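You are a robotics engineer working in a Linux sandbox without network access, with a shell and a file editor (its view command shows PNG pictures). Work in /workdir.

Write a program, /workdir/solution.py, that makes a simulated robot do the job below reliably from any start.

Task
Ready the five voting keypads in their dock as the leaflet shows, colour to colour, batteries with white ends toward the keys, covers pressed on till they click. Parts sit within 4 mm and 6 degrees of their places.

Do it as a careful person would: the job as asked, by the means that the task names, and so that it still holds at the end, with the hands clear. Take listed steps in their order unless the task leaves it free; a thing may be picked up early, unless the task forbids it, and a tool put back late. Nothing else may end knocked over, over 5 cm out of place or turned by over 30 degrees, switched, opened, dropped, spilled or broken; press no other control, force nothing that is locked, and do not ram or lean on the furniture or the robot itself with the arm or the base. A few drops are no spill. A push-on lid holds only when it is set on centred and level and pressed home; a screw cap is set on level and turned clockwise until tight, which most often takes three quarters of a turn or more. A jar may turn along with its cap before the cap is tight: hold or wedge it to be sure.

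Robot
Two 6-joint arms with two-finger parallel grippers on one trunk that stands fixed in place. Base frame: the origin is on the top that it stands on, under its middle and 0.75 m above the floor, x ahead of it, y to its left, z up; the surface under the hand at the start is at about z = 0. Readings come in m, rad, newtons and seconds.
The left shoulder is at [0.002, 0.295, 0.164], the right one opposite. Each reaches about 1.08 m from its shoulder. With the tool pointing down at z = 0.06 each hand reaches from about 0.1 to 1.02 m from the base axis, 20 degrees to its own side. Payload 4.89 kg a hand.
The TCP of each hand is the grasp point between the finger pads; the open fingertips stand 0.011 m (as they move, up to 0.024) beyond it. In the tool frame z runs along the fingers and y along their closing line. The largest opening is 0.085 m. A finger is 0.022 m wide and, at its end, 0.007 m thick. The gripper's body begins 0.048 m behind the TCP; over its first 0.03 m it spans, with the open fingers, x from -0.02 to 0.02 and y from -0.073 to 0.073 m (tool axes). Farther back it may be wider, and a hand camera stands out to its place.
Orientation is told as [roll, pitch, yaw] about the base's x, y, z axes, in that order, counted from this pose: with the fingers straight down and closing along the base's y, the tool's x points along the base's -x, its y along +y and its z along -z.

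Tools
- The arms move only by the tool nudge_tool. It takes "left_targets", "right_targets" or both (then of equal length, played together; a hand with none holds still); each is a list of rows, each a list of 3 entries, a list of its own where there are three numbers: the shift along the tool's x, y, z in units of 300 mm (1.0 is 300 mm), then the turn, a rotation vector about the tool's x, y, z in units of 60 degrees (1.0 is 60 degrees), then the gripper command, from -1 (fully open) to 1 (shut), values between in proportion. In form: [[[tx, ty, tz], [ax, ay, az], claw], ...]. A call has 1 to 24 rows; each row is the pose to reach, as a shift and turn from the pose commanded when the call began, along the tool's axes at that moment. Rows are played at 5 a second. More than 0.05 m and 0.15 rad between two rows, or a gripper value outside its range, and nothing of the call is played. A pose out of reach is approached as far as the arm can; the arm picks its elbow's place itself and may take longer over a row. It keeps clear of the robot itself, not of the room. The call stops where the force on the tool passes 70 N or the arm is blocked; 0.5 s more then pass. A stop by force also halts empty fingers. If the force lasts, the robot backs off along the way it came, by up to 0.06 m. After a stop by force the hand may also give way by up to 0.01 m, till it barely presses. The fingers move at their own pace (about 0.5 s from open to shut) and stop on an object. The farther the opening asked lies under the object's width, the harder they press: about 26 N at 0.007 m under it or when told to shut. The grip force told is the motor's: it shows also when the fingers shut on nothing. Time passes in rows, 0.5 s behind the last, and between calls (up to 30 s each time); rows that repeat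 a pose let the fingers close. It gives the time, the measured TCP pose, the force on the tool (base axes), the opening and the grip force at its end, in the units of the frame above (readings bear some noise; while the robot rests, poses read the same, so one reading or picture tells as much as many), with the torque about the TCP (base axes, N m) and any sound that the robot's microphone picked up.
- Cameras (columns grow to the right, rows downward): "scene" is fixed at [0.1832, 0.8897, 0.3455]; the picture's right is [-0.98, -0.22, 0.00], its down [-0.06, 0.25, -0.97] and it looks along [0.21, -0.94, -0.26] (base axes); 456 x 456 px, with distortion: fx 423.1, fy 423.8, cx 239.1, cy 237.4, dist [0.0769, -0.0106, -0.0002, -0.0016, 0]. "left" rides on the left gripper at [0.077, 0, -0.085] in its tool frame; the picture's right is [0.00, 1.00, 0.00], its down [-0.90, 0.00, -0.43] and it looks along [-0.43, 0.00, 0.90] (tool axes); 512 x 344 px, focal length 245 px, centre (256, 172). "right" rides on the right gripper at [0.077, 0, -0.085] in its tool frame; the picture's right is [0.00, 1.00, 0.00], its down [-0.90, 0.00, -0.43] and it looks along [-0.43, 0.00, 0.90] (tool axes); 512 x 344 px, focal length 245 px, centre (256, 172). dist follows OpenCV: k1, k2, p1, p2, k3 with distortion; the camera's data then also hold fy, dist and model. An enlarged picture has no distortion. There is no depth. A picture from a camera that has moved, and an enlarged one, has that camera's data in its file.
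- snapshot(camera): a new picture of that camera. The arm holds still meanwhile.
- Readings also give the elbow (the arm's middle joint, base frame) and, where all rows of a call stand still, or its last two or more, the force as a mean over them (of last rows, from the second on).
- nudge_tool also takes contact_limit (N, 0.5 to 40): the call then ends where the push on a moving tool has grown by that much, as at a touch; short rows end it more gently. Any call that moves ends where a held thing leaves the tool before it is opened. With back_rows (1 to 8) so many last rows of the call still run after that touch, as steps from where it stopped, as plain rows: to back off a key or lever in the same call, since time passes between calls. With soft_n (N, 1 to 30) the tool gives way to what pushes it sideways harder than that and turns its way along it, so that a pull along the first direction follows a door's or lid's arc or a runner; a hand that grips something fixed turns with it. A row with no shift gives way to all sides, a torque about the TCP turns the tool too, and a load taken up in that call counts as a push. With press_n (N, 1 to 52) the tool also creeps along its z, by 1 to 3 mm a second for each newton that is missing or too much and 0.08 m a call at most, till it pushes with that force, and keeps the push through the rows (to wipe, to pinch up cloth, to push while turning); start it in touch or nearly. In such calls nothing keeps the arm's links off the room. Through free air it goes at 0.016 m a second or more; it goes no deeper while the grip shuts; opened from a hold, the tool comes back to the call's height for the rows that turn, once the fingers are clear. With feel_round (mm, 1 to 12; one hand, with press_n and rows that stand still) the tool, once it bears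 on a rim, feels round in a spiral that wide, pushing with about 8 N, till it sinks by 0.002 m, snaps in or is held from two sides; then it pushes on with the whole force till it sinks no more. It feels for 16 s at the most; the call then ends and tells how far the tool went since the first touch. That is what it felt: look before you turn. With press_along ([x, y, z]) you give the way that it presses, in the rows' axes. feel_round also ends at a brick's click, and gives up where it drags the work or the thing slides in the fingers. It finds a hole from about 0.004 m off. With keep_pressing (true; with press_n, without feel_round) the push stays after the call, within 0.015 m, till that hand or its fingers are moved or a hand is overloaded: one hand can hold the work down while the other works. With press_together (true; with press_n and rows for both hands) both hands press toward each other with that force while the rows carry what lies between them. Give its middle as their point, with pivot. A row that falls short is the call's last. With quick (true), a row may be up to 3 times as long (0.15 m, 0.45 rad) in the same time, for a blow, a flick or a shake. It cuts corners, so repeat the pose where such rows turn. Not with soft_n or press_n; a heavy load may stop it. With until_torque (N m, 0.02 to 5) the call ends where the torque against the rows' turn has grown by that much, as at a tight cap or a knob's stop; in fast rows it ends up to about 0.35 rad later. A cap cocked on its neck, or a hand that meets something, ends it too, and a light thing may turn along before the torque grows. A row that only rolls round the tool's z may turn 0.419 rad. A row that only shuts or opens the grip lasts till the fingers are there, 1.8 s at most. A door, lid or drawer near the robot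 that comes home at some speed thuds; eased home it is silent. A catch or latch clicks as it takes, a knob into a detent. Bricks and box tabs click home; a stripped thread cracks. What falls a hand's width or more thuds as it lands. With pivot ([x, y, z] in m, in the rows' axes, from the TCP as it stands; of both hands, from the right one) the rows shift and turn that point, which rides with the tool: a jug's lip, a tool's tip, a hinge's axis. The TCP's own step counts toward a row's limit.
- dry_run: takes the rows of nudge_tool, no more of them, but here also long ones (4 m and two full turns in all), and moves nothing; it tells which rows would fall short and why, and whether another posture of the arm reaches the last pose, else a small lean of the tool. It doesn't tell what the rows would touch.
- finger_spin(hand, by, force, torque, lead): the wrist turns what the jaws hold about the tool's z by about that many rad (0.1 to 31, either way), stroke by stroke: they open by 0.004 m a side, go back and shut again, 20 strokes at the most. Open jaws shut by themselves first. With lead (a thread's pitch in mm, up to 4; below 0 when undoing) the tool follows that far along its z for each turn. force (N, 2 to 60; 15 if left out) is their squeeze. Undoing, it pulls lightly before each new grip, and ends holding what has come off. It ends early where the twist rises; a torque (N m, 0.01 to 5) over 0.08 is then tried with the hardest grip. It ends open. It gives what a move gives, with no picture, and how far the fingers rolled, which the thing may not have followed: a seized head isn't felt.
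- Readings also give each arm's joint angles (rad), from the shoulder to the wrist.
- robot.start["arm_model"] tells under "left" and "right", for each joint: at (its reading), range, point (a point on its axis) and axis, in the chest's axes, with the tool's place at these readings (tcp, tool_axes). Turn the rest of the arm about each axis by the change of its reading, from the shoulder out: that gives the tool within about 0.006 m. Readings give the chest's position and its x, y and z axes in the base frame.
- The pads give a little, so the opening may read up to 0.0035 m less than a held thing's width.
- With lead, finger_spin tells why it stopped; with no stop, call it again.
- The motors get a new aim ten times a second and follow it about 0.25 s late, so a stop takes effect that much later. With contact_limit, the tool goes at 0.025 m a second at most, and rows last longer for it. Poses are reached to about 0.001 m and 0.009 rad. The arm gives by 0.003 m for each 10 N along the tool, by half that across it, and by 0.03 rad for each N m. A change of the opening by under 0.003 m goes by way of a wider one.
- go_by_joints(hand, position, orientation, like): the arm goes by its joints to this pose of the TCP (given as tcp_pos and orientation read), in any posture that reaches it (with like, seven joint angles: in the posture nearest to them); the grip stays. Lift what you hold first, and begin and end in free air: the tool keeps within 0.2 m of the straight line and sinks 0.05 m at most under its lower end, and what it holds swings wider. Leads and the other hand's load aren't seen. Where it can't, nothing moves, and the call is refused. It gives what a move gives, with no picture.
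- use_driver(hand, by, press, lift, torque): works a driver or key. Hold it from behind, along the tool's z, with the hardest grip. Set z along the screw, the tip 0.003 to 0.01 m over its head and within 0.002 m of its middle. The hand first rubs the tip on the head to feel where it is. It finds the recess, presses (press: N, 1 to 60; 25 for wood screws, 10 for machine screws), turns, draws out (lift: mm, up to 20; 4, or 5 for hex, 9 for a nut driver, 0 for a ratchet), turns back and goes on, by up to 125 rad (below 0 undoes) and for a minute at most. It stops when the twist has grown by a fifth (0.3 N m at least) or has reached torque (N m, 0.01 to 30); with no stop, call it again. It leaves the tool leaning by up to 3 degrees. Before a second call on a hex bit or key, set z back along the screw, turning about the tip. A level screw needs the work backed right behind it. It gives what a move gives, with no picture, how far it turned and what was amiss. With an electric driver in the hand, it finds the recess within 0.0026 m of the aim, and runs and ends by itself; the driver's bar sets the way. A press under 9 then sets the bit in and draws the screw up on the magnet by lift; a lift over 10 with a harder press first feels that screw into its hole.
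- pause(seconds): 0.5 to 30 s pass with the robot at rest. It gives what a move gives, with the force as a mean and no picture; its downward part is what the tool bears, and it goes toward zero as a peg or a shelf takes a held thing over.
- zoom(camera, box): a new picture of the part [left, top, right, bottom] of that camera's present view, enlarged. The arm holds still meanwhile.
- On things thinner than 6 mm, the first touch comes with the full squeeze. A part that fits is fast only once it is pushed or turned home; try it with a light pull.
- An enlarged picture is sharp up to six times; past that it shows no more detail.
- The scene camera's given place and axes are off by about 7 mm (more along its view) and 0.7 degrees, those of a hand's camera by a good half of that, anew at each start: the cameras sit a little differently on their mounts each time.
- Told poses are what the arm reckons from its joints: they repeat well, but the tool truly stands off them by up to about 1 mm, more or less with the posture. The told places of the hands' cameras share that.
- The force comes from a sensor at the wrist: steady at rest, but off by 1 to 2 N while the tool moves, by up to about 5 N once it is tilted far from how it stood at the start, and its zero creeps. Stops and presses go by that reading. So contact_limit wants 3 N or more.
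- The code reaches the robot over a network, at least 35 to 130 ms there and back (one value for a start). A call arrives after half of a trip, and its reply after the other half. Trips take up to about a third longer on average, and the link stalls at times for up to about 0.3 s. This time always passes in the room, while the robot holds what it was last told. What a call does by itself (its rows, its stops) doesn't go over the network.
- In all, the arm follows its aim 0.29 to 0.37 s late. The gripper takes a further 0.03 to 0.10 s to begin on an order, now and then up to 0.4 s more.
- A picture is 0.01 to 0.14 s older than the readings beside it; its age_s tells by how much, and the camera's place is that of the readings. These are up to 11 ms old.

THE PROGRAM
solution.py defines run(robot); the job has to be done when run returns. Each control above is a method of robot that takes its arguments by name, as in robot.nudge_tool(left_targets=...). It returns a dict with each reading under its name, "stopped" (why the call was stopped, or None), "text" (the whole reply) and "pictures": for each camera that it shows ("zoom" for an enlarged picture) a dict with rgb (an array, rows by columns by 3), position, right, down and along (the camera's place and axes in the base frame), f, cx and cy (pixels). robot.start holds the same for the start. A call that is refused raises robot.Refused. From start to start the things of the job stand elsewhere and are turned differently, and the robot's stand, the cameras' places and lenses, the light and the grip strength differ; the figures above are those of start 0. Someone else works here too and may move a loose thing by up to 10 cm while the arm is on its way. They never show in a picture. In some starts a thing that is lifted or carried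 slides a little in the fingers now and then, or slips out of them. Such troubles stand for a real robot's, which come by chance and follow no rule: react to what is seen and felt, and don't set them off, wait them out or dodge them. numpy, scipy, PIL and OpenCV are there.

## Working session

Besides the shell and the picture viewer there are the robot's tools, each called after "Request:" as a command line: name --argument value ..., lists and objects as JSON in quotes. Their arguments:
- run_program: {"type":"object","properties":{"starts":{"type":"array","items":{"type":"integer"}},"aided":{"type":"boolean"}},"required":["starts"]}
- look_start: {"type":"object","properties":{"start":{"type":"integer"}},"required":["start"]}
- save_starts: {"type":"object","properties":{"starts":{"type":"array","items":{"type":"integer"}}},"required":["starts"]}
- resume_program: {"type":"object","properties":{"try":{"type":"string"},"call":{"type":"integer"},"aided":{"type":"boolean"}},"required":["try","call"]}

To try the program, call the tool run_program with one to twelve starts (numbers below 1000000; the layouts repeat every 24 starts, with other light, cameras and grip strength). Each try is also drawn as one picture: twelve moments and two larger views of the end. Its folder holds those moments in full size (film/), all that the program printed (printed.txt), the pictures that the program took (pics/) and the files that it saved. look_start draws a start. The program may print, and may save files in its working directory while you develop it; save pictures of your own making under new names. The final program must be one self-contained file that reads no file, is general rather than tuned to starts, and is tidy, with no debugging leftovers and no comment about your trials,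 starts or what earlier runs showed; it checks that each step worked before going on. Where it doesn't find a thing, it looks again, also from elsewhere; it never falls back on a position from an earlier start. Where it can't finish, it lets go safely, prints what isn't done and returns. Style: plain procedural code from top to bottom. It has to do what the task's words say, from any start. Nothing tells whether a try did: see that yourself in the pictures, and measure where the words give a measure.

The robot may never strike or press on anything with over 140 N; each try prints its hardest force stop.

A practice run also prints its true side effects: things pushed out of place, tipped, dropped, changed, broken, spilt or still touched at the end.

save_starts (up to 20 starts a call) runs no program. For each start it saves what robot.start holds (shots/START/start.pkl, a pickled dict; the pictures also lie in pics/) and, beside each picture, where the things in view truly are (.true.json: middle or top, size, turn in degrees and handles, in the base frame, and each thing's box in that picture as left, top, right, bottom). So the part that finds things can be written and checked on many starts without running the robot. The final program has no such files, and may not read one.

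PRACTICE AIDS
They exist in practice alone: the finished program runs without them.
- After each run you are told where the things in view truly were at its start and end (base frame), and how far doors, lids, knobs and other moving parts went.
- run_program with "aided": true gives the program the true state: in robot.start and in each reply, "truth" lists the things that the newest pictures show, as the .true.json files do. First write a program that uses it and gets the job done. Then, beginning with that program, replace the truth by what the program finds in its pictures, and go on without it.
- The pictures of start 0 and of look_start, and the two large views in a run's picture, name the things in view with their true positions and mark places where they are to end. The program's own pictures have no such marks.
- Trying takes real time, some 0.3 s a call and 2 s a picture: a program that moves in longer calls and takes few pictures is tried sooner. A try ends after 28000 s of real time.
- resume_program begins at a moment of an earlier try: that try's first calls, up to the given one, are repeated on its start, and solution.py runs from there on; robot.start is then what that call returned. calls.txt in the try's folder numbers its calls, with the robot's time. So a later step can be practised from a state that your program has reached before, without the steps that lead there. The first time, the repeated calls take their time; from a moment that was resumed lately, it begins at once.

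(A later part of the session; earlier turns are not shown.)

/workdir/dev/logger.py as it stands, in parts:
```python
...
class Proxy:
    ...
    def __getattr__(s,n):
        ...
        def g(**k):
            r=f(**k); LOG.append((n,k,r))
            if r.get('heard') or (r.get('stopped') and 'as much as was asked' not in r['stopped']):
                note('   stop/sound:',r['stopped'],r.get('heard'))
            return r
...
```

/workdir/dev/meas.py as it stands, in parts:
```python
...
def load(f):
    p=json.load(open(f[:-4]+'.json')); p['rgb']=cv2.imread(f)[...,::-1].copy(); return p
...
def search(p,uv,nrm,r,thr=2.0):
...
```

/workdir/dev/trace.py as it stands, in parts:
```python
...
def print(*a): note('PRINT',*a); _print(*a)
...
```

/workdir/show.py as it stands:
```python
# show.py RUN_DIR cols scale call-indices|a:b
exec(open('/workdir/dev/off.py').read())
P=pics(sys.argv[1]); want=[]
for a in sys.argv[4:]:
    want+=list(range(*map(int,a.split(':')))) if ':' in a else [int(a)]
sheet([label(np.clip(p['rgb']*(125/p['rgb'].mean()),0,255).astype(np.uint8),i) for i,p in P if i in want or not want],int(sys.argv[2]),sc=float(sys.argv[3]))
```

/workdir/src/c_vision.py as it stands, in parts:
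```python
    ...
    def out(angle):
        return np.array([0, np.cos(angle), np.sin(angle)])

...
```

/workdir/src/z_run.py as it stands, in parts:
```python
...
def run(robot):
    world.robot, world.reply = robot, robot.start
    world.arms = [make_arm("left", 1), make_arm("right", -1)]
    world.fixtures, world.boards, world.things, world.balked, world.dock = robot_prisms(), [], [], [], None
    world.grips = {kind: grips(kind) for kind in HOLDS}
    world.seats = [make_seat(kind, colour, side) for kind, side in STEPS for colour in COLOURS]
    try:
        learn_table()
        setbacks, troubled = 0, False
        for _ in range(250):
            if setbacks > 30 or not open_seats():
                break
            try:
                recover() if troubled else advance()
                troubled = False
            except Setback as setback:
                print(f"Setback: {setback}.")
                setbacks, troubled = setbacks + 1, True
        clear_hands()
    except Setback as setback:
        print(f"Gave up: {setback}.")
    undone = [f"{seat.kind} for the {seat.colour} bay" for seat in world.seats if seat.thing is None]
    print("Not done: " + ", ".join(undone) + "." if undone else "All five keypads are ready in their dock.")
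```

```bash
cd /workdir && for s in 86 74 81; do echo "=== $s"; grep -n "FORCED\|Setback\|SPOTS\|FALLEN\|SETTLE\|SURVEY\|REVIEW\|FETCH\|DRY\|WIGGLE\|NOT LOW\|left the tool\|fallen" runs/017_start$s/notes.txt | cut -d: -f2- | sed 's/ dock (.*//; s/grip (/g(/' | cut -c1-175; done | head -330
```

```text
=== 86
[57]  SPOTS cover green [[ 371.52 -475.47   20.  ]]
[61]  FALLEN cover green ('(372.3 -481.8 -0.4|0.0 0.8 74.7)', '1.00') q 1.00/30
[83] FORCED DROP green keypad at (263.3 66.2 62.2|-0.1 0.2 -120.8) None
[84] PRINT Setback: the green keypad slipped out.
[89] REVIEW missing [('keypad', 'green')]
[89]  SPOTS keypad green [[260.46  58.75  20.  ]]
[93]  FALLEN keypad green ('(262.8 65.5 13.2|-0.2 -4.5 -120.2)', '0.98') q 0.98/60
[93] PICK green keypad -> ('green', 0) left cost 0.0 room 7.0 direct fallen (262.8 65.5 13.2|-0.2 -4.5 -120.2) g(12.0 0.0 33.0|180.0 0.0 180.0) t=160
[103] FORCED DROP green keypad at (262.9 65.5 60.3|-0.1 0.2 -120.8) None
[104] PRINT Setback: the green keypad slipped out.
[109] REVIEW missing [('keypad', 'green')]
[109]  SPOTS keypad green [[265.91  69.44  20.  ]]
[113]  FALLEN keypad green ('(263.1 66.3 13.1|-0.0 -4.4 -120.8)', '1.00') q 1.00/60
[113] PICK green keypad -> ('green', 0) left cost 0.0 room 7.0 direct fallen (263.1 66.3 13.1|-0.0 -4.4 -120.8) g(12.0 0.0 33.0|180.0 0.0 180.0) t=189
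[200] FORCED DROP battery at (461.9 -59.1 56.4|0.1 0.0 -44.5) None
[201] PRINT Setback: the battery slipped out.
[204] REVIEW missing [('battery', 'teal')]
[204]  SPOTS battery teal [[465.94 -61.63  20.  ]]
[208]  FALLEN battery teal ('(471.3 -65.4 -0.0|-0.3 -1.1 -34.4)', '0.98') q 1.00/60
[219] FORCED DROP battery at (384.9 -19.6 59.1|-0.1 0.2 -121.0) None
[220] PRINT Setback: the battery slipped out.
[224] REVIEW missing [('battery', 'teal')]
[224]  SPOTS battery teal [[387.44  -7.76  20.  ]]
[228]  FALLEN battery teal ('(382.6 -15.0 34.2|-0.0 -1.5 -125.2)', '0.98') q 0.98/60
[228] PICK battery -> ('red', 1) right cost 0.0 room 7.0 direct fallen (382.6 -15.0 34.2|-0.0 -1.5 -125.2) g(0.0 0.0 26.8|180.0 0.0 180.0) t=365
[293] FORCED DROP battery at (317.7 105.0 58.2|-0.1 0.1 -151.2) None
[294] PRINT Setback: the battery slipped out.
[297] REVIEW missing [('battery', 'teal')]
[297]  SPOTS battery teal [[348.81  78.57  20.  ]]
[301]  FALLEN battery teal ('(344.3 73.2 21.7|0.6 -17.0 -124.1)', '0.77') q 0.77/60
[301] PICK battery -> ('blue', 1) right cost 8.8 room 7.0 FETCH fallen (344.3 73.2 21.7|0.6 -17.0 -124.1) g(9.8 -0.0 31.9|180.0 11.5 -0.0) t=483
[308] PRINT Setback: the battery was not gripped.
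[310] REVIEW missing [('battery', 'teal')]
[310]  SPOTS battery teal [[348.98  80.54  20.  ]]
[314]  FALLEN battery teal ('(344.9 74.1 17.0|-0.1 -4.1 -122.4)', '0.83') q 0.83/60
[314] SETTLE battery yellow -1
[320] PICK battery -> ('blue', 1) right cost 0.3 room 7.0 direct fallen (471.3 -65.4 -0.0|-0.3 -1.1 -34.4) g(0.0 0.0 26.8|180.0 0.0 -0.0) t=521
[354] FORCED DROP battery at (286.1 59.2 57.4|-0.1 0.1 -158.7) None
[355] PRINT Setback: the battery slipped out.
[360] REVIEW missing [('battery', 'teal')]
[360]  SPOTS battery teal [[277.34 109.93  20.  ]]
[364]  FALLEN battery teal ('(269.4 104.9 26.7|0.3 -10.4 -160.0)', '0.77') q 0.77/60
[364] PICK battery -> ('orange', 1) right cost 2.7 room 3.0 direct fallen (269.4 104.9 26.7|0.3 -10.4 -160.0) g(0.0 0.0 28.5|180.0 0.0 -0.0) t=585
[415] FORCED DROP battery at (334.3 96.6 57.0|-0.2 0.1 -125.7) None
[416] PRINT Setback: the battery slipped out.
[419] REVIEW missing [('battery', 'teal')]
[419]  SPOTS battery teal [[187.22 473.81  20.  ]]
[433]  FALLEN battery teal None q 0.08/60
[436] REVIEW missing [('battery', 'teal')]
[436]  SPOTS battery teal []
[487] SURVEY 0
[506] REVIEW missing [('battery', 'teal')]
[506]  SPOTS battery teal [[238.69 566.98  20.  ]
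[518]  FALLEN battery teal None q 0.16/60
[522]  FALLEN battery teal None q 0.02/60
[527]  FALLEN battery teal ('(328.6 66.7 30.1|-1.3 -11.1 -129.4)', '0.83') q 0.85/60
[527] PICK battery -> ('orange', -1) left cost 0.0 room 6.5 direct fallen (328.6 66.7 30.1|-1.3 -11.1 -129.4) g(0.0 0.0 26.8|180.0 0.0 180.0) t=834
[560] FORCED DROP orange cover at (161.9 105.2 62.5|0.1 0.2 -97.8) None
[561] PRINT Setback: the orange cover slipped out.
[566] REVIEW missing [('cover', 'orange')]
[566]  SPOTS cover orange [[174.11  92.94  20.  ]]
[572]  FALLEN cover orange ('(170.6 97.7 34.3|-0.8 0.9 -91.4)', '0.84') q 0.86/30
[572] PICK orange cover -> ('orange', 0) left cost 0.0 room 7.0 direct fallen (170.6 97.7 34.3|-0.8 0.9 -91.4) g(0.0 0.0 23.6|180.0 0.0 180.0) t=893
[582] FORCED DROP orange cover at (129.7 129.7 63.9|-0.0 0.2 -120.8) None
[583] PRINT Setback: the orange cover slipped out.
[588] REVIEW missing [('cover', 'orange')]
[588]  SPOTS cover orange [[138.51 117.61  20.  ]]
[594]  FALLEN cover orange ('(139.2 122.3 34.9|0.2 -0.8 66.2)', '0.85') q 0.88/30
[594] PICK orange cover -> ('orange', 0) left cost 0.0 room 7.0 direct fallen (139.2 122.3 34.9|0.2 -0.8 66.2) g(0.0 0.0 23.6|180.0 0.0 180.0) t=916
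[608] FORCED DROP orange cover at (130.9 130.9 63.7|0.0 0.2 -114.0) None
[609] PRINT Setback: the orange cover slipped out.
[614] REVIEW missing [('cover', 'orange')]
[614]  SPOTS cover orange [[130.44 126.8   20.  ]]
[620]  FALLEN cover orange ('(131.3 130.5 34.2|0.3 -1.2 75.5)', '0.70') q 0.70/30
[620] PICK orange cover -> ('orange', 0) left cost 0.0 room 7.0 direct fallen (131.3 130.5 34.2|0.3 -1.2 75.5) g(0.0 0.0 23.6|180.0 0.0 180.0) t=947
[701] PICK green cover -> ('green', 0) right cost 1.5 room 7.0 direct fallen (372.3 -481.8 -0.4|0.0 0.8 74.7) g(0.0 0.0 23.6|180.0 0.0 -0.0) t=1062
=== 74
[68]    WIGGLE 0.0015 [ 0.66 -0.2   8.8 ] [-0.2  1.9  3.1] tipz 21.8 
[85]    WIGGLE 0.0015 [ 0.16 -0.14  8.8 ] [-0.6  0.6  3.1] tipz 20.0 
[94] FORCED DROP green keypad at (359.4 68.8 62.0|0.1 0.1 0.1) None
[95] PRINT Setback: the green keypad slipped out.
[98] REVIEW missing [('keypad', 'green')]
[98]  SPOTS keypad green [[345.46  66.24  20.  ]]
[102]  FALLEN keypad green ('(356.1 65.1 18.1|0.1 0.0 -0.7)', '0.92') q 0.92/60
[102] PICK green keypad -> ('green', 0) left cost 0.0 room 7.0 direct fallen (356.1 65.1 18.1|0.1 0.0 -0.7) g(12.0 0.0 33.0|180.0 0.0 180.0) t=178
[109] FORCED DROP green keypad at (358.0 68.8 61.6|0.1 0.1 0.1) None
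[110] PRINT Setback: the green keypad slipped out.
[113] REVIEW missing [('keypad', 'green')]
[113]  SPOTS keypad green [[349.24  70.44  20.  ]]
[117]  FALLEN keypad green ('(358.1 69.4 12.9|0.3 -4.3 0.2)', '0.92') q 0.92/60
[117] PICK green keypad -> ('green', 0) left cost 0.0 room 7.0 direct fallen (358.1 69.4 12.9|0.3 -4.3 0.2) g(12.0 0.0 33.0|180.0 0.0 180.0) t=206
[144] PICK blue keypad -> ('blue', 0) right cost 9.6 room 7.0 FETCH  (194.8 354.6 5.3|1.2 3.5 -152.5) g(7.5 0.0 35.7|180.0 22.9 180.0) t=252
[153]   DRY right hand would fall short: row 11, 14 (row 11: the arm would meet the robot's body; short by 0.007 m and 0.0 rad; no clear posture reaches the last 
[154]   DRY right hand would fall short: row 11, 14 (row 11: the arm would meet the robot's body; short by 0.007 m and 0.0 rad; no clear posture reaches the last 
[155]   DRY right hand would fall short: row 14, 17 (row 14: the arm would meet the robot's body; short by 0.007 m and 0.0 rad; no clear posture reaches the last 
[156]   DRY right hand would fall short: row 11, 14 (row 11: the arm would meet the robot's body; short by 0.007 m and 0.0 rad; no clear posture reaches the last 
[157]   DRY right hand would fall short: row 12, 15 (row 12: the arm would meet the robot's body; short by 0.007 m and 0.0 rad; no clear posture reaches the last 
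[158]   DRY right hand would fall short: row 11, 14 (row 11: the arm would meet the robot's body; short by 0.007 m and 0.0 rad; no clear posture reaches the last 
[159]   DRY right hand would fall short: row 15, 18 (row 15: the arm would meet the robot's body; short by 0.007 m and 0.0 rad; no clear posture reaches the last 
[160]   DRY right hand would fall short: row 14, 17 (row 14: the arm would meet the robot's body; short by 0.007 m and 0.0 rad; no clear posture reaches the last 
[161]   DRY right hand would fall short: row 16, 19 (row 16: the arm would meet the robot's body; short by 0.007 m and 0.0 rad; no clear posture reaches the last 
[164]   DRY right hand would fall short: row 10, 13 (row 10: the arm would meet the robot's body; short by 0.007 m and 0.0 rad; no clear posture reaches the last 
[165]   DRY right hand would fall short: row 11, 14 (row 11: the arm would meet the robot's body; short by 0.007 m and 0.0 rad; no clear posture reaches the last 
[166]   DRY right hand would fall short: row 14, 17 (row 14: the arm would meet the robot's body; short by 0.007 m and 0.0 rad; no clear posture reaches the last 
[167]   DRY right hand would fall short: row 10, 13 (row 10: the arm would meet the robot's body; short by 0.007 m and 0.0 rad; no clear posture reaches the last 
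[168]   DRY right hand would fall short: row 11, 14 (row 11: the arm would meet the robot's body; short by 0.007 m and 0.0 rad; no clear posture reaches the last 
[169]   DRY right hand would fall short: row 11, 14 (row 11: the arm would meet the robot's body; short by 0.007 m and 0.0 rad; no clear posture reaches the last 
[170]   DRY right hand would fall short: row 14, 17 (row 14: the arm would meet the robot's body; short by 0.007 m and 0.0 rad; no clear posture reaches the last 
[171]   DRY right hand would fall short: row 6, 12, 15 (row 6: joint 3 at its end (1 is at the shoulder); short by 0.011 m and 0.017 rad; no clear posture reaches
[172]   DRY right hand would fall short: row 14, 17 (row 14: the arm would meet the robot's body; short by 0.007 m and 0.0 rad; no clear posture reaches the last 
[175]   DRY right hand would fall short: row 10, 13 (row 10: the arm would meet the robot's body; short by 0.007 m and 0.0 rad; no clear posture reaches the last 
[176]   DRY right hand would fall short: row 11, 14 (row 11: the arm would meet the robot's body; short by 0.007 m and 0.0 rad; no clear posture reaches the last 
[177]   DRY right hand would fall short: row 14, 17 (row 14: the arm would meet the robot's body; short by 0.007 m and 0.0 rad; no clear posture reaches the last 
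[178]   DRY right hand would fall short: row 10, 13 (row 10: the arm would meet the robot's body; short by 0.007 m and 0.0 rad; no clear posture reaches the last 
[179]   DRY right hand would fall short: row 11, 14 (row 11: the arm would meet the robot's body; short by 0.007 m and 0.0 rad; no clear posture reaches the last 
[180]   DRY right hand would fall short: row 10, 13 (row 10: the arm would meet the robot's body; short by 0.007 m and 0.0 rad; no clear posture reaches the last 
[181]   DRY right hand would fall short: row 14, 17 (row 14: the arm would meet the robot's body; short by 0.007 m and 0.0 rad; no clear posture reaches the last 
[182]   DRY right hand would fall short: row 3, 4, 5, 6, 7, 12, 15 (row 3: joint 3 at its end (1 is at the shoulder); short by 0.023 m and 0.017 rad; no clear pos
[183]   DRY right hand would fall short: row 13, 16 (row 13: the arm would meet the robot's body; short by 0.007 m and 0.0 rad; no clear posture reaches the last 
[184]   DRY right hand would fall short: row 5, 6 (row 5: joint 3 at its end (1 is at the shoulder); short by 0.024 m and 0.0 rad; another posture of the arm reac
[184] PICK blue keypad -> ('blue', 0) right cost 10.2 room 7.0 FETCH  (194.8 354.6 5.3|1.2 3.5 -152.5) g(7.5 0.0 35.7|180.0 -22.9 -0.0) t=287
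[187]   DRY right hand would fall short: row 11, 14 (row 11: the arm would meet the robot's body; short by 0.007 m and 0.0 rad; no clear posture reaches the last 
[188]   DRY right hand would fall short: row 11, 14 (row 11: the arm would meet the robot's body; short by 0.007 m and 0.0 rad; no clear posture reaches the last 
[189]   DRY right hand would fall short: row 13, 16 (row 13: the arm would meet the robot's body; short by 0.007 m and 0.0 rad; no clear posture reaches the last 
[190]   DRY right hand would fall short: row 11, 14 (row 11: the arm would meet the robot's body; short by 0.007 m and 0.0 rad; no clear posture reaches the last 
[191]   DRY right hand would fall short: row 5, 6, 11, 14 (row 5: joint 3 at its end (1 is at the shoulder); short by 0.016 m and 0.122 rad; no clear posture reac
[192]   DRY right hand would fall short: row 11, 14 (row 11: the arm would meet the robot's body; short by 0.007 m and 0.0 rad; no clear posture reaches the last 
[193]   DRY right hand would fall short: row 13, 16 (row 13: the arm would meet the robot's body; short by 0.007 m and 0.0 rad; no clear posture reaches the last 
[194]   DRY right hand would fall short: row 3, 4, 5, 6, 7, 11, 14 (row 3: joint 3 at its end (1 is at the shoulder); short by 0.021 m and 0.087 rad; no clear pos
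[195]   DRY right hand would fall short: row 14, 17 (row 14: the arm would meet the robot's body; short by 0.007 m and 0.0 rad; no clear posture reaches the last 
[198]   DRY right hand would fall short: row 11, 14 (row 11: the arm would meet the robot's body; short by 0.007 m and 0.0 rad; no clear posture reaches the last 
[199]   DRY right hand would fall short: row 12, 15 (row 12: the arm would meet the robot's body; short by 0.007 m and 0.0 rad; no clear posture reaches the last 
[200]   DRY right hand would fall short: row 15, 18 (row 15: the arm would meet the robot's body; short by 0.007 m and 0.0 rad; no clear posture reaches the last 
[201]   DRY right hand would fall short: row 11, 14 (row 11: the arm would meet the robot's body; short by 0.007 m and 0.0 rad; no clear posture reaches the last 
[202]   DRY right hand would fall short: row 12, 15 (row 12: the arm would meet the robot's body; short by 0.007 m and 0.0 rad; no clear posture reaches the last 
[203]   DRY right hand would fall short: row 11, 14 (row 11: the arm would meet the robot's body; short by 0.007 m and 0.0 rad; no clear posture reaches the last 
[204]   DRY right hand would fall short: row 14, 17 (row 14: the arm would meet the robot's body; short by 0.007 m and 0.0 rad; no clear posture reaches the last 
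[205]   DRY right hand would fall short: row 2, 3, 4, 5, 6, 7, 8, 13, 16 (row 2: joint 3 at its end (1 is at the shoulder); short by 0.016 m and 0.017 rad; no cle
[206]   DRY right hand would fall short: row 14, 17 (row 14: the arm would meet the robot's body; short by 0.007 m and 0.0 rad; no clear posture reaches the last 
[207]   DRY right hand would fall short: row 3, 4, 5, 6 (row 3: joint 3 at its end (1 is at the shoulder); short by 0.008 m and 0.0 rad; another posture of the ar
[207] PICK blue keypad -> ('blue', 0) right cost 12.2 room 7.0 FETCH  (194.8 354.6 5.3|1.2 3.5 -152.5) g(17.5 0.0 35.7|180.0 22.9 180.0) t=296
[210]   DRY right hand would fall short: row 11, 13, 14 (row 11: the arm would meet the robot's body; short by 0.012 m and 0.0 rad; no clear posture reaches the l
[211]   DRY right hand would fall short: row 12, 14, 15 (row 12: the arm would meet the robot's body; short by 0.012 m and 0.0 rad; no clear posture reaches the l
[212]   DRY right hand would fall short: row 13, 15, 16 (row 13: the arm would meet the robot's body; short by 0.012 m and 0.0 rad; no clear posture reaches the l
[213]   DRY right hand would fall short: row 11, 13, 14 (row 11: the arm would meet the robot's body; short by 0.012 m and 0.0 rad; no clear posture reaches the l
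< truncated lines 148-192 >
... right hand would fall short: row 14, 16, 17 (row 14: the arm would meet the robot's body; short by 0.012 m and 0.0 rad; no clear posture reaches the l
[263]   DRY right hand would fall short: row 4, 5, 6 (row 4: joint 3 at its end (1 is at the shoulder); short by 0.044 m and 0.035 rad; another posture of the arm
[263] PICK blue keypad -> ('blue', 0) right cost 12.8 room 7.0 FETCH  (194.8 354.6 5.3|1.2 3.5 -152.5) g(-20.0 0.0 29.0|180.0 0.0 -0.0) t=316
[264]   DRY right hand would fall short: row 14 (row 14: the arm would meet the robot's body; short by 0.011 m and 0.0 rad; no clear posture reaches the last pose
[265]   DRY right hand would fall short: row 15 (row 15: the arm would meet the robot's body; short by 0.011 m and 0.0 rad; no clear posture reaches the last pose
[266]   DRY right hand would fall short: row 18 (row 18: the arm would meet the robot's body; short by 0.011 m and 0.0 rad; no clear posture reaches the last pose
[267]   DRY right hand would fall short: row 14 (row 14: the arm would meet the robot's body; short by 0.011 m and 0.0 rad; no clear posture reaches the last pose
[268]   DRY right hand would fall short: row 15 (row 15: the arm would meet the robot's body; short by 0.011 m and 0.0 rad; no clear posture reaches the last pose
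[269]   DRY right hand would fall short: row 14 (row 14: the arm would meet the robot's body; short by 0.011 m and 0.0 rad; no clear posture reaches the last pose
[270]   DRY right hand would fall short: row 18 (row 18: the arm would meet the robot's body; short by 0.011 m and 0.0 rad; no clear posture reaches the last pose
[271]   DRY right hand would fall short: row 3, 4, 5, 16 (row 3: joint 3 at its end (1 is at the shoulder); short by 0.034 m and 0.035 rad; no clear posture reach
[272]   DRY right hand would fall short: row 17 (row 17: the arm would meet the robot's body; short by 0.011 m and 0.0 rad; no clear posture reaches the last pose
[273]   DRY right hand would fall short: row 4, 5 (row 4: joint 3 at its end (1 is at the shoulder); short by 0.028 m and 0.035 rad; another posture of the arm re
[273] PICK blue keypad -> ('blue', 0) right cost 13.0 room 7.0 FETCH  (194.8 354.6 5.3|1.2 3.5 -152.5) g(7.5 0.0 27.7|180.0 22.9 180.0) t=316
[276]   DRY right hand would fall short: row 11, 14 (row 11: the arm would meet the robot's body; short by 0.015 m and 0.0 rad; no clear posture reaches the last 
[277]   DRY right hand would fall short: row 12, 15 (row 12: the arm would meet the robot's body; short by 0.015 m and 0.0 rad; no clear posture reaches the last 
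[278]   DRY right hand would fall short: row 13, 16 (row 13: the arm would meet the robot's body; short by 0.015 m and 0.0 rad; no clear posture reaches the last 
[279]   DRY right hand would fall short: row 11, 14 (row 11: the arm would meet the robot's body; short by 0.015 m and 0.0 rad; no clear posture reaches the last 
[280]   DRY right hand would fall short: row 6, 12, 15 (row 6: joint 3 at its end (1 is at the shoulder); short by 0.021 m and 0.14 rad; no clear posture reaches 
[281]   DRY right hand would fall short: row 11, 14 (row 11: the arm would meet the robot's body; short by 0.015 m and 0.0 rad; no clear posture reaches the last 
[282]   DRY right hand would fall short: row 14, 17 (row 14: the arm would meet the robot's body; short by 0.015 m and 0.0 rad; no clear posture reaches the last 
[283]   DRY right hand would fall short: row 3, 4, 5, 6, 7, 8, 12, 15 (row 3: joint 3 at its end (1 is at the shoulder); short by 0.015 m and 0.07 rad; no clear p
[284]   DRY right hand would fall short: row 14, 17 (row 14: the arm would meet the robot's body; short by 0.015 m and 0.0 rad; no clear posture reaches the last 
[287]   DRY right hand would fall short: row 11, 14 (row 11: the arm would meet the robot's body; short by 0.015 m and 0.0 rad; no clear posture reaches the last 
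[288]   DRY right hand would fall short: row 12, 15 (row 12: the arm would meet the robot's body; short by 0.015 m and 0.0 rad; no clear posture reaches the last 
[289]   DRY right hand would fall short: row 15, 18 (row 15: the arm would meet the robot's body; short by 0.015 m and 0.0 rad; no clear posture reaches the last 
[290]   DRY right hand would fall short: row 11, 14 (row 11: the arm would meet the robot's body; short by 0.015 m and 0.0 rad; no clear posture reaches the last 
[291]   DRY right hand would fall short: row 12, 15 (row 12: the arm would meet the robot's body; short by 0.015 m and 0.0 rad; no clear posture reaches the last 
[292]   DRY right hand would fall short: row 11, 14 (row 11: the arm would meet the robot's body; short by 0.015 m and 0.0 rad; no clear posture reaches the last 
[293]   DRY right hand would fall short: row 14, 17 (row 14: the arm would meet the robot's body; short by 0.015 m and 0.0 rad; no clear posture reaches the last 
[294]   DRY right hand would fall short: row 2, 3, 4, 5, 6, 7, 8, 13, 16 (row 2: joint 3 at its end (1 is at the shoulder); short by 0.012 m and 0.017 rad; no cle
[295]   DRY right hand would fall short: row 14, 17 (row 14: the arm would meet the robot's body; short by 0.015 m and 0.0 rad; no clear posture reaches the last 
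[296]   DRY right hand would fall short: row 4, 5, 6 (row 4: joint 3 at its end (1 is at the shoulder); short by 0.041 m and 0.017 rad; another posture of the arm
[296] PICK blue keypad -> ('blue', 0) right cost 13.3 room 7.0 FETCH  (194.8 354.6 5.3|1.2 3.5 -152.5) g(7.5 0.0 27.7|180.0 -22.9 -0.0) t=326
[299]   DRY right hand would fall short: row 11, 14 (row 11: the arm would meet the robot's body; short by 0.015 m and 0.0 rad; no clear posture reaches the last 
[300]   DRY right hand would fall short: row 11, 14 (row 11: the arm would meet the robot's body; short by 0.015 m and 0.0 rad; no clear posture reaches the last 
[301]   DRY right hand would fall short: row 13, 16 (row 13: the arm would meet the robot's body; short by 0.015 m and 0.0 rad; no clear posture reaches the last 
[302]   DRY right hand would fall short: row 11, 14 (row 11: the arm would meet the robot's body; short by 0.015 m and 0.0 rad; no clear posture reaches the last 
[303]   DRY right hand would fall short: row 5, 6, 11, 14 (row 5: joint 3 at its end (1 is at the shoulder); short by 0.012 m and 0.07 rad; no clear posture reach
[304]   DRY right hand would fall short: row 11, 14 (row 11: the arm would meet the robot's body; short by 0.015 m and 0.0 rad; no clear posture reaches the last 
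[305]   DRY right hand would fall short: row 14, 17 (row 14: the arm would meet the robot's body; short by 0.015 m and 0.0 rad; no clear posture reaches the last 
[306]   DRY right hand would fall short: row 3, 4, 5, 6, 7, 11, 14 (row 3: joint 3 at its end (1 is at the shoulder); short by 0.025 m and 0.122 rad; no clear pos
[307]   DRY right hand would fall short: row 14, 17 (row 14: the arm would meet the robot's body; short by 0.015 m and 0.0 rad; no clear posture reaches the last 
[310]   DRY right hand would fall short: row 11, 14 (row 11: the arm would meet the robot's body; short by 0.015 m and 0.0 rad; no clear posture reaches the last 
[311]   DRY right hand would fall short: row 12, 15 (row 12: the arm would meet the robot's body; short by 0.015 m and 0.0 rad; no clear posture reaches the last 
[312]   DRY right hand would fall short: row 14, 17 (row 14: the arm would meet the robot's body; short by 0.015 m and 0.0 rad; no clear posture reaches the last 
[313]   DRY right hand would fall short: row 11, 14 (row 11: the arm would meet the robot's body; short by 0.015 m and 0.0 rad; no clear posture reaches the last 
[314]   DRY right hand would fall short: row 12, 15 (row 12: the arm would meet the robot's body; short by 0.015 m and 0.0 rad; no clear posture reaches the last 
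[315]   DRY right hand would fall short: row 11, 14 (row 11: the arm would meet the robot's body; short by 0.015 m and 0.0 rad; no clear posture reaches the last 
[316]   DRY right hand would fall short: row 14, 17 (row 14: the arm would meet the robot's body; short by 0.015 m and 0.0 rad; no clear posture reaches the last 
[317]   DRY right hand would fall short: row 2, 3, 4, 5, 6, 7, 13, 16 (row 2: joint 3 at its end (1 is at the shoulder); short by 0.012 m and 0.017 rad; no clear 
[318]   DRY right hand would fall short: row 14, 17 (row 14: the arm would meet the robot's body; short by 0.015 m and 0.0 rad; no clear posture reaches the last 
[319]   DRY right hand would fall short: row 4, 5, 6 (row 4: joint 3 at its end (1 is at the shoulder); short by 0.04 m and 0.035 rad; another posture of the arm 
[319] PICK blue keypad -> ('blue', 0) right cost 13.7 room 7.0 FETCH  (194.8 354.6 5.3|1.2 3.5 -152.5) g(-22.2 0.0 30.8|180.0 11.5 180.0) t=335
[363] FORCED DROP battery at (430.0 184.0 60.4|0.1 0.2 -16.9) None
[364] PRINT Setback: the battery slipped out.
[367] REVIEW missing [('battery', 'teal')]
[367]  SPOTS battery teal [[441.74 177.14  20.  ]]
[371]  FALLEN battery teal ('(451.3 173.0 0.1|0.1 0.9 -21.9)', '0.88') q 0.88/60
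[378] FORCED DROP battery at (368.6 214.4 65.4|0.1 0.1 0.1) None
[379] PRINT Setback: the battery slipped out.
[382] REVIEW missing [('battery', 'teal')]
[382]  SPOTS battery teal [[376.79 223.96  20.  ]]
[386]  FALLEN battery teal ('(384.0 221.2 34.5|0.3 0.0 -12.1)', '0.83') q 0.83/60
[386] PICK battery -> ('red', 1) right cost 0.0 room 7.0 direct fallen (384.0 221.2 34.5|0.3 0.0 -12.1) g(0.0 0.0 26.8|180.0 0.0 180.0) t=438
[411] FORCED DROP battery at (368.3 140.4 65.6|0.1 0.1 0.1) None
[412] PRINT Setback: the battery slipped out.
[415] REVIEW missing [('battery', 'teal')]
[415]  SPOTS battery teal [[381.31 108.17  20.  ]]
[419]  FALLEN battery teal ('(390.3 109.8 17.7|0.2 0.3 2.6)', '0.73') q 0.81/60
[456] PICK battery -> ('blue', 1) right cost 20.6 room 0.0 FETCH fallen (390.3 109.8 17.7|0.2 0.3 2.6) g(0.0 -2.5 25.3|180.0 0.0 -90.0) t=552
[486] PICK battery -> ('orange', 1) right cost 0.0 room 7.0 direct fallen (451.3 173.0 0.1|0.1 0.9 -21.9) g(0.0 0.0 26.8|180.0 0.0 180.0) t=605
[493] FORCED DROP battery at (368.5 -81.6 64.3|0.1 0.1 0.1) None
[494] PRINT Setback: the battery slipped out.
[497] REVIEW missing [('battery', 'teal')]
[497]  SPOTS battery teal [[359.14 -82.1   20.  ]]
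[501]  FALLEN battery teal ('(368.1 -82.0 33.9|0.2 0.2 -0.0)', '0.98') q 0.98/60
[501] PICK battery -> ('orange', 1) right cost 0.0 room 7.0 direct fallen (368.1 -82.0 33.9|0.2 0.2 -0.0) g(0.0 0.0 26.8|180.0 0.0 180.0) t=626
[508] FORCED DROP battery at (369.5 -81.6 65.3|0.1 0.1 0.1) None
[509] PRINT Setback: the battery slipped out.
[512] REVIEW missing [('battery', 'teal')]
[512]  SPOTS battery teal [[364.21 -82.47  20.  ]]
[516]  FALLEN battery teal ('(369.2 -82.0 34.0|0.0 0.0 0.5)', '0.96') q 0.96/60
[516] PICK battery -> ('orange', 1) right cost 0.0 room 7.0 direct fallen (369.2 -82.0 34.0|0.0 0.0 0.5) g(0.0 0.0 26.8|180.0 0.0 180.0) t=648
[535] PRINT Setback: the battery is not where it was.
[537] REVIEW missing [('battery', 'teal')]
[537]  SPOTS battery teal [[457.  97.  20.]]
[541]  FALLEN battery teal ('(457.1 105.3 0.1|-0.0 -0.0 92.3)', '1.00') q 1.00/60
[541] PICK battery -> ('red', -1) right cost 0.0 room 7.0 direct fallen (457.1 105.3 0.1|-0.0 -0.0 92.3) g(0.0 0.0 26.8|180.0 0.0 180.0) t=686
[585] PRINT Setback: the battery was not gripped.
[588] REVIEW missing [('battery', 'teal')]
[588]  SPOTS battery teal [[ 294.76 -246.3    20.  ]]
[592]  FALLEN battery teal ('(293.7 -239.7 8.6|-0.7 -0.3 103.5)', '0.94') q 0.94/60
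[610] PICK battery -> ('blue', -1) right cost 0.3 room 7.0 direct fallen (293.7 -239.7 8.6|-0.7 -0.3 103.5) g(0.0 0.0 28.5|180.0 0.0 180.0) t=791
[699] FORCED DROP blue cover at (238.1 -127.7 58.0|0.1 0.1 16.4) None
[700] PRINT Setback: the blue cover slipped out.
[705] REVIEW missing [('cover', 'blue')]
[705]  SPOTS cover blue [[ 226.93 -145.25   20.  ]]
[711]  FALLEN cover blue ('(227.0 -147.8 6.0|-8.1 -2.5 25.8)', '1.00') q 1.00/30
[711] PICK blue cover -> ('blue', 0) left cost 0.3 room 7.0 direct fallen (227.0 -147.8 6.0|-8.1 -2.5 25.8) g(0.0 0.0 25.3|180.0 0.0 180.0) t=941
[721] FORCED DROP blue cover at (372.7 -4.9 62.3|0.1 0.2 0.2) None
[722] PRINT Setback: the blue cover slipped out.
[725] REVIEW missing [('cover', 'blue')]
[725]  SPOTS cover blue [[382.98  -0.41  20.  ]]
[729]  FALLEN cover blue ('(373.8 1.8 34.1|-10.7 -7.9 -0.7)', '0.83') q 0.83/30
[729] PICK blue cover -> ('blue', 0) left cost 0.0 room 5.0 direct fallen (373.8 1.8 34.1|-10.7 -7.9 -0.7) g(0.0 0.0 23.6|180.0 0.0 180.0) t=965
[736] FORCED DROP blue cover at (372.4 -4.9 63.9|0.1 0.2 0.2) None
[737] PRINT Setback: the blue cover slipped out.
[740] REVIEW missing [('cover', 'blue')]
[740]  SPOTS cover blue [[375.3  -4.   20. ]]
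[744]  FALLEN cover blue ('(372.8 -4.0 34.5|0.7 0.6 0.1)', '0.78') q 0.78/30
[744] PICK blue cover -> ('blue', 0) left cost 0.0 room 7.0 direct fallen (372.8 -4.0 34.5|0.7 0.6 0.1) g(0.0 0.0 23.6|180.0 0.0 180.0) t=988
[776]    WIGGLE 0.0015 [ 1.05 -1.21  4.11] [-1.3 -1.7  3. ] tipz 31.1 
[779] PICK green cover -> ('green', 0) right cost 6.7 room 7.0 FETCH  (408.0 -334.6 7.6|1.5 1.2 90.2) g(0.0 0.0 27.0|180.0 0.0 180.0) t=1058
[786] PRINT Setback: the green cover was not gripped.
[788] REVIEW missing [('cover', 'green')]
[788]  SPOTS cover green [[ 417.29 -335.81   20.  ]]
[792]  FALLEN cover green ('(417.2 -334.1 8.1|-1.1 0.1 -89.6)', '0.94') q 0.96/30
[792] PICK green cover -> ('green', 0) right cost 7.2 room 7.0 FETCH fallen (417.2 -334.1 8.1|-1.1 0.1 -89.6) g(0.0 0.0 27.0|180.0 0.0 180.0) t=1079
[799] PRINT Setback: the green cover was not gripped.
[801] REVIEW missing [('cover', 'green')]
[801]  SPOTS cover green [[ 423.29 -336.02   20.  ]]
[805]  FALLEN cover green ('(422.3 -334.0 7.9|-1.0 0.4 -89.5)', '0.78') q 0.78/30
[805] PICK green cover -> ('green', 0) right cost 8.0 room 7.0 FETCH fallen (422.3 -334.0 7.9|-1.0 0.4 -89.5) g(0.0 0.0 27.0|180.0 0.0 -0.0) t=1100
[812] PRINT Setback: the green cover was not gripped.
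[814] REVIEW missing [('cover', 'green')]
[814]  SPOTS cover green [[ 431.28 -336.3    20.  ]]
[818]  FALLEN cover green ('(430.7 -333.1 7.7|-1.2 0.1 -91.4)', '0.77') q 0.77/30
[818] PICK green cover -> ('green', 0) right cost 8.2 room 7.0 FETCH fallen (430.7 -333.1 7.7|-1.2 0.1 -91.4) g(0.0 0.0 27.0|180.0 0.0 180.0) t=1123
[825] PRINT Setback: the green cover was not gripped.
[827] REVIEW missing [('cover', 'green')]
[827]  SPOTS cover green [[ 433.35 -334.37   20.  ]]
[831]  FALLEN cover green ('(432.2 -333.8 8.2|-0.7 0.3 -90.8)', '1.00') q 1.00/30
[831] PICK green cover -> ('green', 0) right cost 2.7 room 7.0 direct fallen (432.2 -333.8 8.2|-0.7 0.3 -90.8) g(0.0 0.0 25.3|180.0 0.0 -0.0) t=1146
=== 81
[63] FORCED DROP red keypad at (371.1 230.4 59.7|-0.0 0.2 -14.2) None
[64] PRINT Setback: the red keypad slipped out.
[67] REVIEW missing [('keypad', 'red')]
[67]  SPOTS keypad red [[381.94 245.41  20.  ]]
[71]  FALLEN keypad red ('(379.5 244.5 18.0|-0.1 0.0 -22.4)', '0.95') q 0.95/60
```

```bash
cd /workdir && cat > dev/sum.py <<'EOF'
# sum.py RUN_DIR... : only the unusual lines of the notes
import sys,re
for d in sys.argv[1:]:
    print('=====',d); dry=0; out=[]
    for l in open(d+'/notes.txt'):
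        l=l.rstrip()
        if 'DRY' in l: dry+=1; continue
        m=re.search(r' q ([01]\.\d\d)/',l)
        odd=any(k in l for k in ('FORCED','Setback','Gave','SPOTS','FALLEN','SETTLE','SURVEY','FETCH','WIGGLE','NOT LOW','left the tool','Traceback','Error','Not done','ASIDE'))
        if m and float(m[1])<0.72 and 'picked False' not in l: odd=True
        if 'PICK' in l and float(re.search(r'room (-?[\d.]+)',l)[1])<3: odd=True
        if 'stop/sound' in l and 'None snap' not in l and 'as much' not in l: odd=True
        if not odd: continue
        l=re.sub(r' dock \(.*| t=\d+|PRINT |direct ','',l); l=re.sub(r'\s+',' ',l)
        out.append((('(%d dry) '%dry) if dry else '')+l[:150]); dry=0
    print('\n'.join(out[:70]))
EOF
python3 dev/sum.py runs/017_start81 | grep -v SPOTS; awk '/^\[77[9]\]/,/^\[787\]/' runs/017_start74/notes.txt | cut -c1-170; awk '/^\[792\]/,/^\[800\]/' runs/017_start74/notes.txt | cut -c1-170; python3 - <<'EOF'
import pickle
st,L=pickle.load(open('/workdir/runs/017_start74/log.pkl','rb'))
for i in list(range(780,787))+list(range(794,799)):
    n,k,r=L[i]
    if n=='nudge_tool': print(i,r['right_tcp_pos'],r['right_grip_width'],r['right_contact_force'],r['stopped'])
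EOF
python3 show.py runs/017_start74 3 0.8 780:800
```

```text
===== runs/017_start81
[63] FORCED DROP red keypad at (371.1 230.4 59.7|-0.0 0.2 -14.2) None
[64] Setback: the red keypad slipped out.
[71] FALLEN keypad red ('(379.5 244.5 18.0|-0.1 0.0 -22.4)', '0.95') q 0.95/60
[78] FORCED DROP red keypad at (357.0 211.2 61.0|-0.0 0.3 -2.7) None
[79] Setback: the red keypad slipped out.
[85] FALLEN keypad red ('(355.3 211.6 17.7|-0.1 0.1 -2.8)', '0.99') q 0.99/60
[170] FORCED DROP battery at (433.0 101.7 59.1|0.0 0.2 11.3) None
[171] Setback: the battery slipped out.
[178] FALLEN battery teal ('(447.7 87.7 -0.1|0.0 -0.3 16.5)', '0.96') q 0.96/60
[205] FORCED DROP battery at (431.7 93.2 56.1|0.2 0.1 79.3) None
[206] Setback: the battery slipped out.
[213] FALLEN battery teal ('(466.0 130.4 -0.1|-0.0 0.3 -117.5)', '0.84') q 0.84/60
[217] FALLEN battery teal ('(472.8 103.1 -0.7|-0.0 1.6 32.0)', '1.00') q 1.00/60
[221] FALLEN battery teal ('(451.2 75.1 0.1|-0.0 0.4 16.3)', '0.94') q 0.94/60
[228] Setback: the battery was not gripped.
[234] FALLEN battery teal ('(496.3 1.7 0.2|0.1 1.1 -80.4)', '1.00') q 1.00/60
[262] inhand [ 0.41 -0.26 -0.47 0. 8.8 5.2 ] q 0.58/51
[271] Setback: the battery did not click in.
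[278] FALLEN battery teal ('(288.9 71.8 22.1|0.1 -21.3 176.6)', '0.75') q 0.75/60
[278] PICK battery -> ('green', 1) right cost 8.4 room 7.0 FETCH fallen (288.9 71.8 22.1|0.1 -21.3 176.6) grip (16.8 0.0 28.5|180.0 -11.5 180.0)
[282] PICK battery -> ('green', 1) right cost 8.5 room 7.0 FETCH fallen (288.8 71.9 21.5|0.2 -21.1 176.4) grip (9.8 0.0 31.9|180.0 -11.5 180.0)
[285] PICK battery -> ('green', 1) right cost 8.7 room 7.0 FETCH fallen (287.9 72.1 21.2|0.3 -22.0 176.2) grip (16.8 0.0 30.2|180.0 -11.5 180.0)
[293] ASIDE
[311] FORCED DROP battery at (358.9 59.4 61.6|0.0 0.2 -2.4) None
[312] Setback: the battery slipped out.
[319] FALLEN battery teal ('(358.6 100.8 18.0|-0.0 0.2 -2.3)', '0.71') q 0.71/60
[319] PICK battery -> ('green', 1) right cost 18.1 room 0.5 FETCH fallen (358.6 100.8 18.0|-0.0 0.2 -2.3) grip (0.0 -5.0 23.6|180.0 0.0 -90.0)
[326] ASIDE
[411] FORCED DROP battery at (375.5 132.8 61.3|0.0 0.2 -2.4) None
[412] Setback: the battery slipped out.
[419] FALLEN battery teal ('(375.8 136.6 34.3|0.0 0.4 -3.2)', '0.98') q 0.98/60
[426] FORCED DROP battery at (362.6 133.3 61.9|0.0 0.2 -2.4) None
[427] Setback: the battery slipped out.
[434] FALLEN battery teal ('(362.8 133.0 33.8|-0.4 0.6 -2.4)', '0.90') q 0.90/60
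[495] PICK battery -> ('orange', -1) left cost 11.4 room 7.0 FETCH (160.6 -353.5 -0.0|-0.0 -0.1 -50.8) grip (0.0 4.5 26.3|180.0 22.9 90.0)
(18 dry) [531] ASIDE
[566] FORCED DROP orange cover at (391.9 -151.4 58.5|0.2 0.1 22.0) None
[567] Setback: the orange cover slipped out.
[574] FALLEN cover orange ('(406.9 -187.3 9.7|3.5 0.8 23.9)', '0.75') q 0.75/30
[583] FORCED DROP orange cover at (359.0 -85.1 61.9|0.0 0.3 -2.4) None
[584] Setback: the orange cover slipped out.
[591] FALLEN cover orange ('(359.2 -84.8 35.0|0.4 0.2 -0.6)', '0.83') q 0.83/30
[598] FORCED DROP orange cover at (358.4 -85.1 64.3|0.0 0.3 -2.4) None
[599] Setback: the orange cover slipped out.
[606] FALLEN cover orange ('(358.3 -84.0 34.2|-9.5 -7.5 -1.6)', '0.80') q 0.80/30
[658] PICK red cover -> ('red', 0) right cost 6.7 room 7.0 FETCH (338.8 -395.9 3.8|-7.6 -0.8 161.6) grip (0.0 0.0 27.0|180.0 0.0 180.0)
[667] ASIDE
[693] PICK green cover -> ('green', 0) right cost 7.5 room 7.0 FETCH (252.5 -233.5 8.6|4.5 1.1 81.3) grip (-10.0 0.0 27.0|180.0 0.0 180.0)
[701] stop/sound: stopped in row 2 (right hand): the held thing left the tool; the commanded pose is now the measured one None
[701] Setback: the green cover slipped out.
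[710] FALLEN cover green ('(247.3 -232.4 9.7|-3.8 -0.4 81.5)', '0.98') q 0.98/30
[779] PICK green cover -> ('green', 0) right cost 6.7 room 7.0 FETCH  (408.0 -334.6 7.6|1.5 1.2 90.2) grip (0.0 0.0 27.0|180.0 0.0 180.0) t=1058
[783]    felt [ 0.29  0.29 -1.53] [-0.6 -0.7  0.3] tipz 19.0  
[786] PRINT Setback: the green cover was not gripped.
[788] REVIEW missing [('cover', 'green')] dock (340.6 69.8 0.3|0.1 0.1 0.1)
[788]  SPOTS cover green [[ 417.29 -335.81   20.  ]]
[792]  FALLEN cover green ('(417.2 -334.1 8.1|-1.1 0.1 -89.6)', '0.94') q 0.96/30
[792] PICK green cover -> ('green', 0) right cost 7.2 room 7.0 FETCH fallen (417.2 -334.1 8.1|-1.1 0.1 -89.6) grip (0.0 0.0 27.0|180.0 0.0 180.0) t=1079
[796]    felt [-0.9  -0.83 -1.05] [-0.6 -0.6  0.9] tipz 19.2  
[799] PRINT Setback: the green cover was not gripped.
[801] REVIEW missing [('cover', 'green')] dock (340.6 69.8 0.3|0.1 0.1 0.1)
[801]  SPOTS cover green [[ 423.29 -336.02   20.  ]]
[805]  FALLEN cover green ('(422.3 -334.0 7.9|-1.0 0.4 -89.5)', '0.78') q 0.78/30
[805] PICK green cover -> ('green', 0) right cost 8.0 room 7.0 FETCH fallen (422.3 -334.0 7.9|-1.0 0.4 -89.5) grip (0.0 0.0 27.0|180.0 0.0 -0.0) t=1100
[809]    felt [ 0.5   0.65 -1.55] [-0.1 -0.3 -0.1] tipz 19.2  
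[812] PRINT Setback: the green cover was not gripped.
[814] REVIEW missing [('cover', 'green')] dock (340.6 69.8 0.3|0.1 0.1 0.1)
[814]  SPOTS cover green [[ 431.28 -336.3    20.  ]]
[818]  FALLEN cover green ('(430.7 -333.1 7.7|-1.2 0.1 -91.4)', '0.77') q 0.77/30
[818] PICK green cover -> ('green', 0) right cost 8.2 room 7.0 FETCH fallen (430.7 -333.1 7.7|-1.2 0.1 -91.4) grip (0.0 0.0 27.0|180.0 0.0 180.0) t=1123
[822]    felt [-0.54 -0.69 -1.56] [-0.3 -0.2  0.3] tipz 19.6  
[825] PRINT Setback: the green cover was not gripped.
[827] REVIEW missing [('cover', 'green')] dock (340.6 69.8 0.3|0.1 0.1 0.1)
[827]  SPOTS cover green [[ 433.35 -334.37   20.  ]]
[831]  FALLEN cover green ('(432.2 -333.8 8.2|-0.7 0.3 -90.8)', '1.00') q 1.00/30
[831] PICK green cover -> ('green', 0) right cost 2.7 room 7.0 direct fallen (432.2 -333.8 8.2|-0.7 0.3 -90.8) grip (0.0 0.0 25.3|180.0 0.0 -0.0) t=1146
[835]    felt [ 0.06  0.46 -1.66] [-0.4 -0.3  0.3] tipz 17.7  
[837]   picked True [-0.5  -0.4   0.24 10.92  2.67  1.73] q 1.00/1 w 50.0
[840]   inhand [ 0.27 -0.08  0.13 -0.4   2.66  4.73] q 0.94/1
[841]   keypad [ 0.18 -0.05  0.17  0.57 -2.41  0.39] q 0.96/1
[843]    stop/sound: stopped in row 4 (right hand): the force on the tool changed by as much as was asked; the commanded pose now lies on the row's line, as far along as 
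[843]    felt [-0.16  0.18 -3.53] [-0.4  0.2 -0.2] tipz 28.9 touch snap
[844]    press 16 [-0.  -0.2  0.1] [-3.5 -3.5 15.5] tipz 28.8 
[847] PRINT All five keypads are ready in their dock.
[792]  FALLEN cover green ('(417.2 -334.1 8.1|-1.1 0.1 -89.6)', '0.94') q 0.96/30
[792] PICK green cover -> ('green', 0) right cost 7.2 room 7.0 FETCH fallen (417.2 -334.1 8.1|-1.1 0.1 -89.6) grip (0.0 0.0 27.0|180.0 0.0 180.0) t=1079
[796]    felt [-0.9  -0.83 -1.05] [-0.6 -0.6  0.9] tipz 19.2  
[799] PRINT Setback: the green cover was not gripped.
[801] REVIEW missing [('cover', 'green')] dock (340.6 69.8 0.3|0.1 0.1 0.1)
[801]  SPOTS cover green [[ 423.29 -336.02   20.  ]]
[805]  FALLEN cover green ('(422.3 -334.0 7.9|-1.0 0.4 -89.5)', '0.78') q 0.78/30
[805] PICK green cover -> ('green', 0) right cost 8.0 room 7.0 FETCH fallen (422.3 -334.0 7.9|-1.0 0.4 -89.5) grip (0.0 0.0 27.0|180.0 0.0 -0.0) t=1100
[809]    felt [ 0.5   0.65 -1.55] [-0.1 -0.3 -0.1] tipz 19.2  
[812] PRINT Setback: the green cover was not gripped.
[814] REVIEW missing [('cover', 'green')] dock (340.6 69.8 0.3|0.1 0.1 0.1)
[814]  SPOTS cover green [[ 431.28 -336.3    20.  ]]
[818]  FALLEN cover green ('(430.7 -333.1 7.7|-1.2 0.1 -91.4)', '0.77') q 0.77/30
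[818] PICK green cover -> ('green', 0) right cost 8.2 room 7.0 FETCH fallen (430.7 -333.1 7.7|-1.2 0.1 -91.4) grip (0.0 0.0 27.0|180.0 0.0 180.0) t=1123
[822]    felt [-0.54 -0.69 -1.56] [-0.3 -0.2  0.3] tipz 19.6  
[825] PRINT Setback: the green cover was not gripped.
[827] REVIEW missing [('cover', 'green')] dock (340.6 69.8 0.3|0.1 0.1 0.1)
[827]  SPOTS cover green [[ 433.35 -334.37   20.  ]]
[831]  FALLEN cover green ('(432.2 -333.8 8.2|-0.7 0.3 -90.8)', '1.00') q 1.00/30
[831] PICK green cover -> ('green', 0) right cost 2.7 room 7.0 direct fallen (432.2 -333.8 8.2|-0.7 0.3 -90.8) grip (0.0 0.0 25.3|180.0 0.0 -0.0) t=1146
[835]    felt [ 0.06  0.46 -1.66] [-0.4 -0.3  0.3] tipz 17.7  
[837]   picked True [-0.5  -0.4   0.24 10.92  2.67  1.73] q 1.00/1 w 50.0
[840]   inhand [ 0.27 -0.08  0.13 -0.4   2.66  4.73] q 0.94/1
[841]   keypad [ 0.18 -0.05  0.17  0.57 -2.41  0.39] q 0.96/1
[843]    stop/sound: stopped in row 4 (right hand): the force on the tool changed by as much as was asked; the commanded pose now lies on the row's line, as far along as 
[843]    felt [-0.16  0.18 -3.53] [-0.4  0.2 -0.2] tipz 28.9 touch snap
[844]    press 16 [-0.  -0.2  0.1] [-3.5 -3.5 15.5] tipz 28.8 
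[847] PRINT All five keypads are ready in their dock.
781 [0.4081, -0.3346, 0.0471] 0.064 [-0.2, 0.1, -0.1] None
782 [0.408, -0.3343, 0.0368] 0.064 [-0.6, -0.7, 0.3] None
783 [0.4081, -0.3346, 0.0423] 0.0 [-6.1, 1.5, 19.1] None
784 [0.4082, -0.3346, 0.0426] 0.0645 [-0.5, -0.3, 0.3] None
785 [0.4081, -0.3344, 0.1064] 0.0645 [0.0, -0.5, -0.4] None
786 [0.4599, -0.3449, 0.3324] 0.0853 [-1.0, 0.2, -0.6] None
794 [0.4171, -0.3346, 0.0478] 0.0645 [-0.2, -0.3, 0.2] None
795 [0.4166, -0.3347, 0.0369] 0.0645 [-0.6, -0.6, 0.9] None
796 [0.4192, -0.3348, 0.0423] 0.0 [1.4, 0.2, 13.4] None
797 [0.4192, -0.3348, 0.0422] 0.064 [0.2, -0.7, 0.2] None
798 [0.4172, -0.3339, 0.1071] 0.064 [-0.6, -0.1, -0.3] None
```

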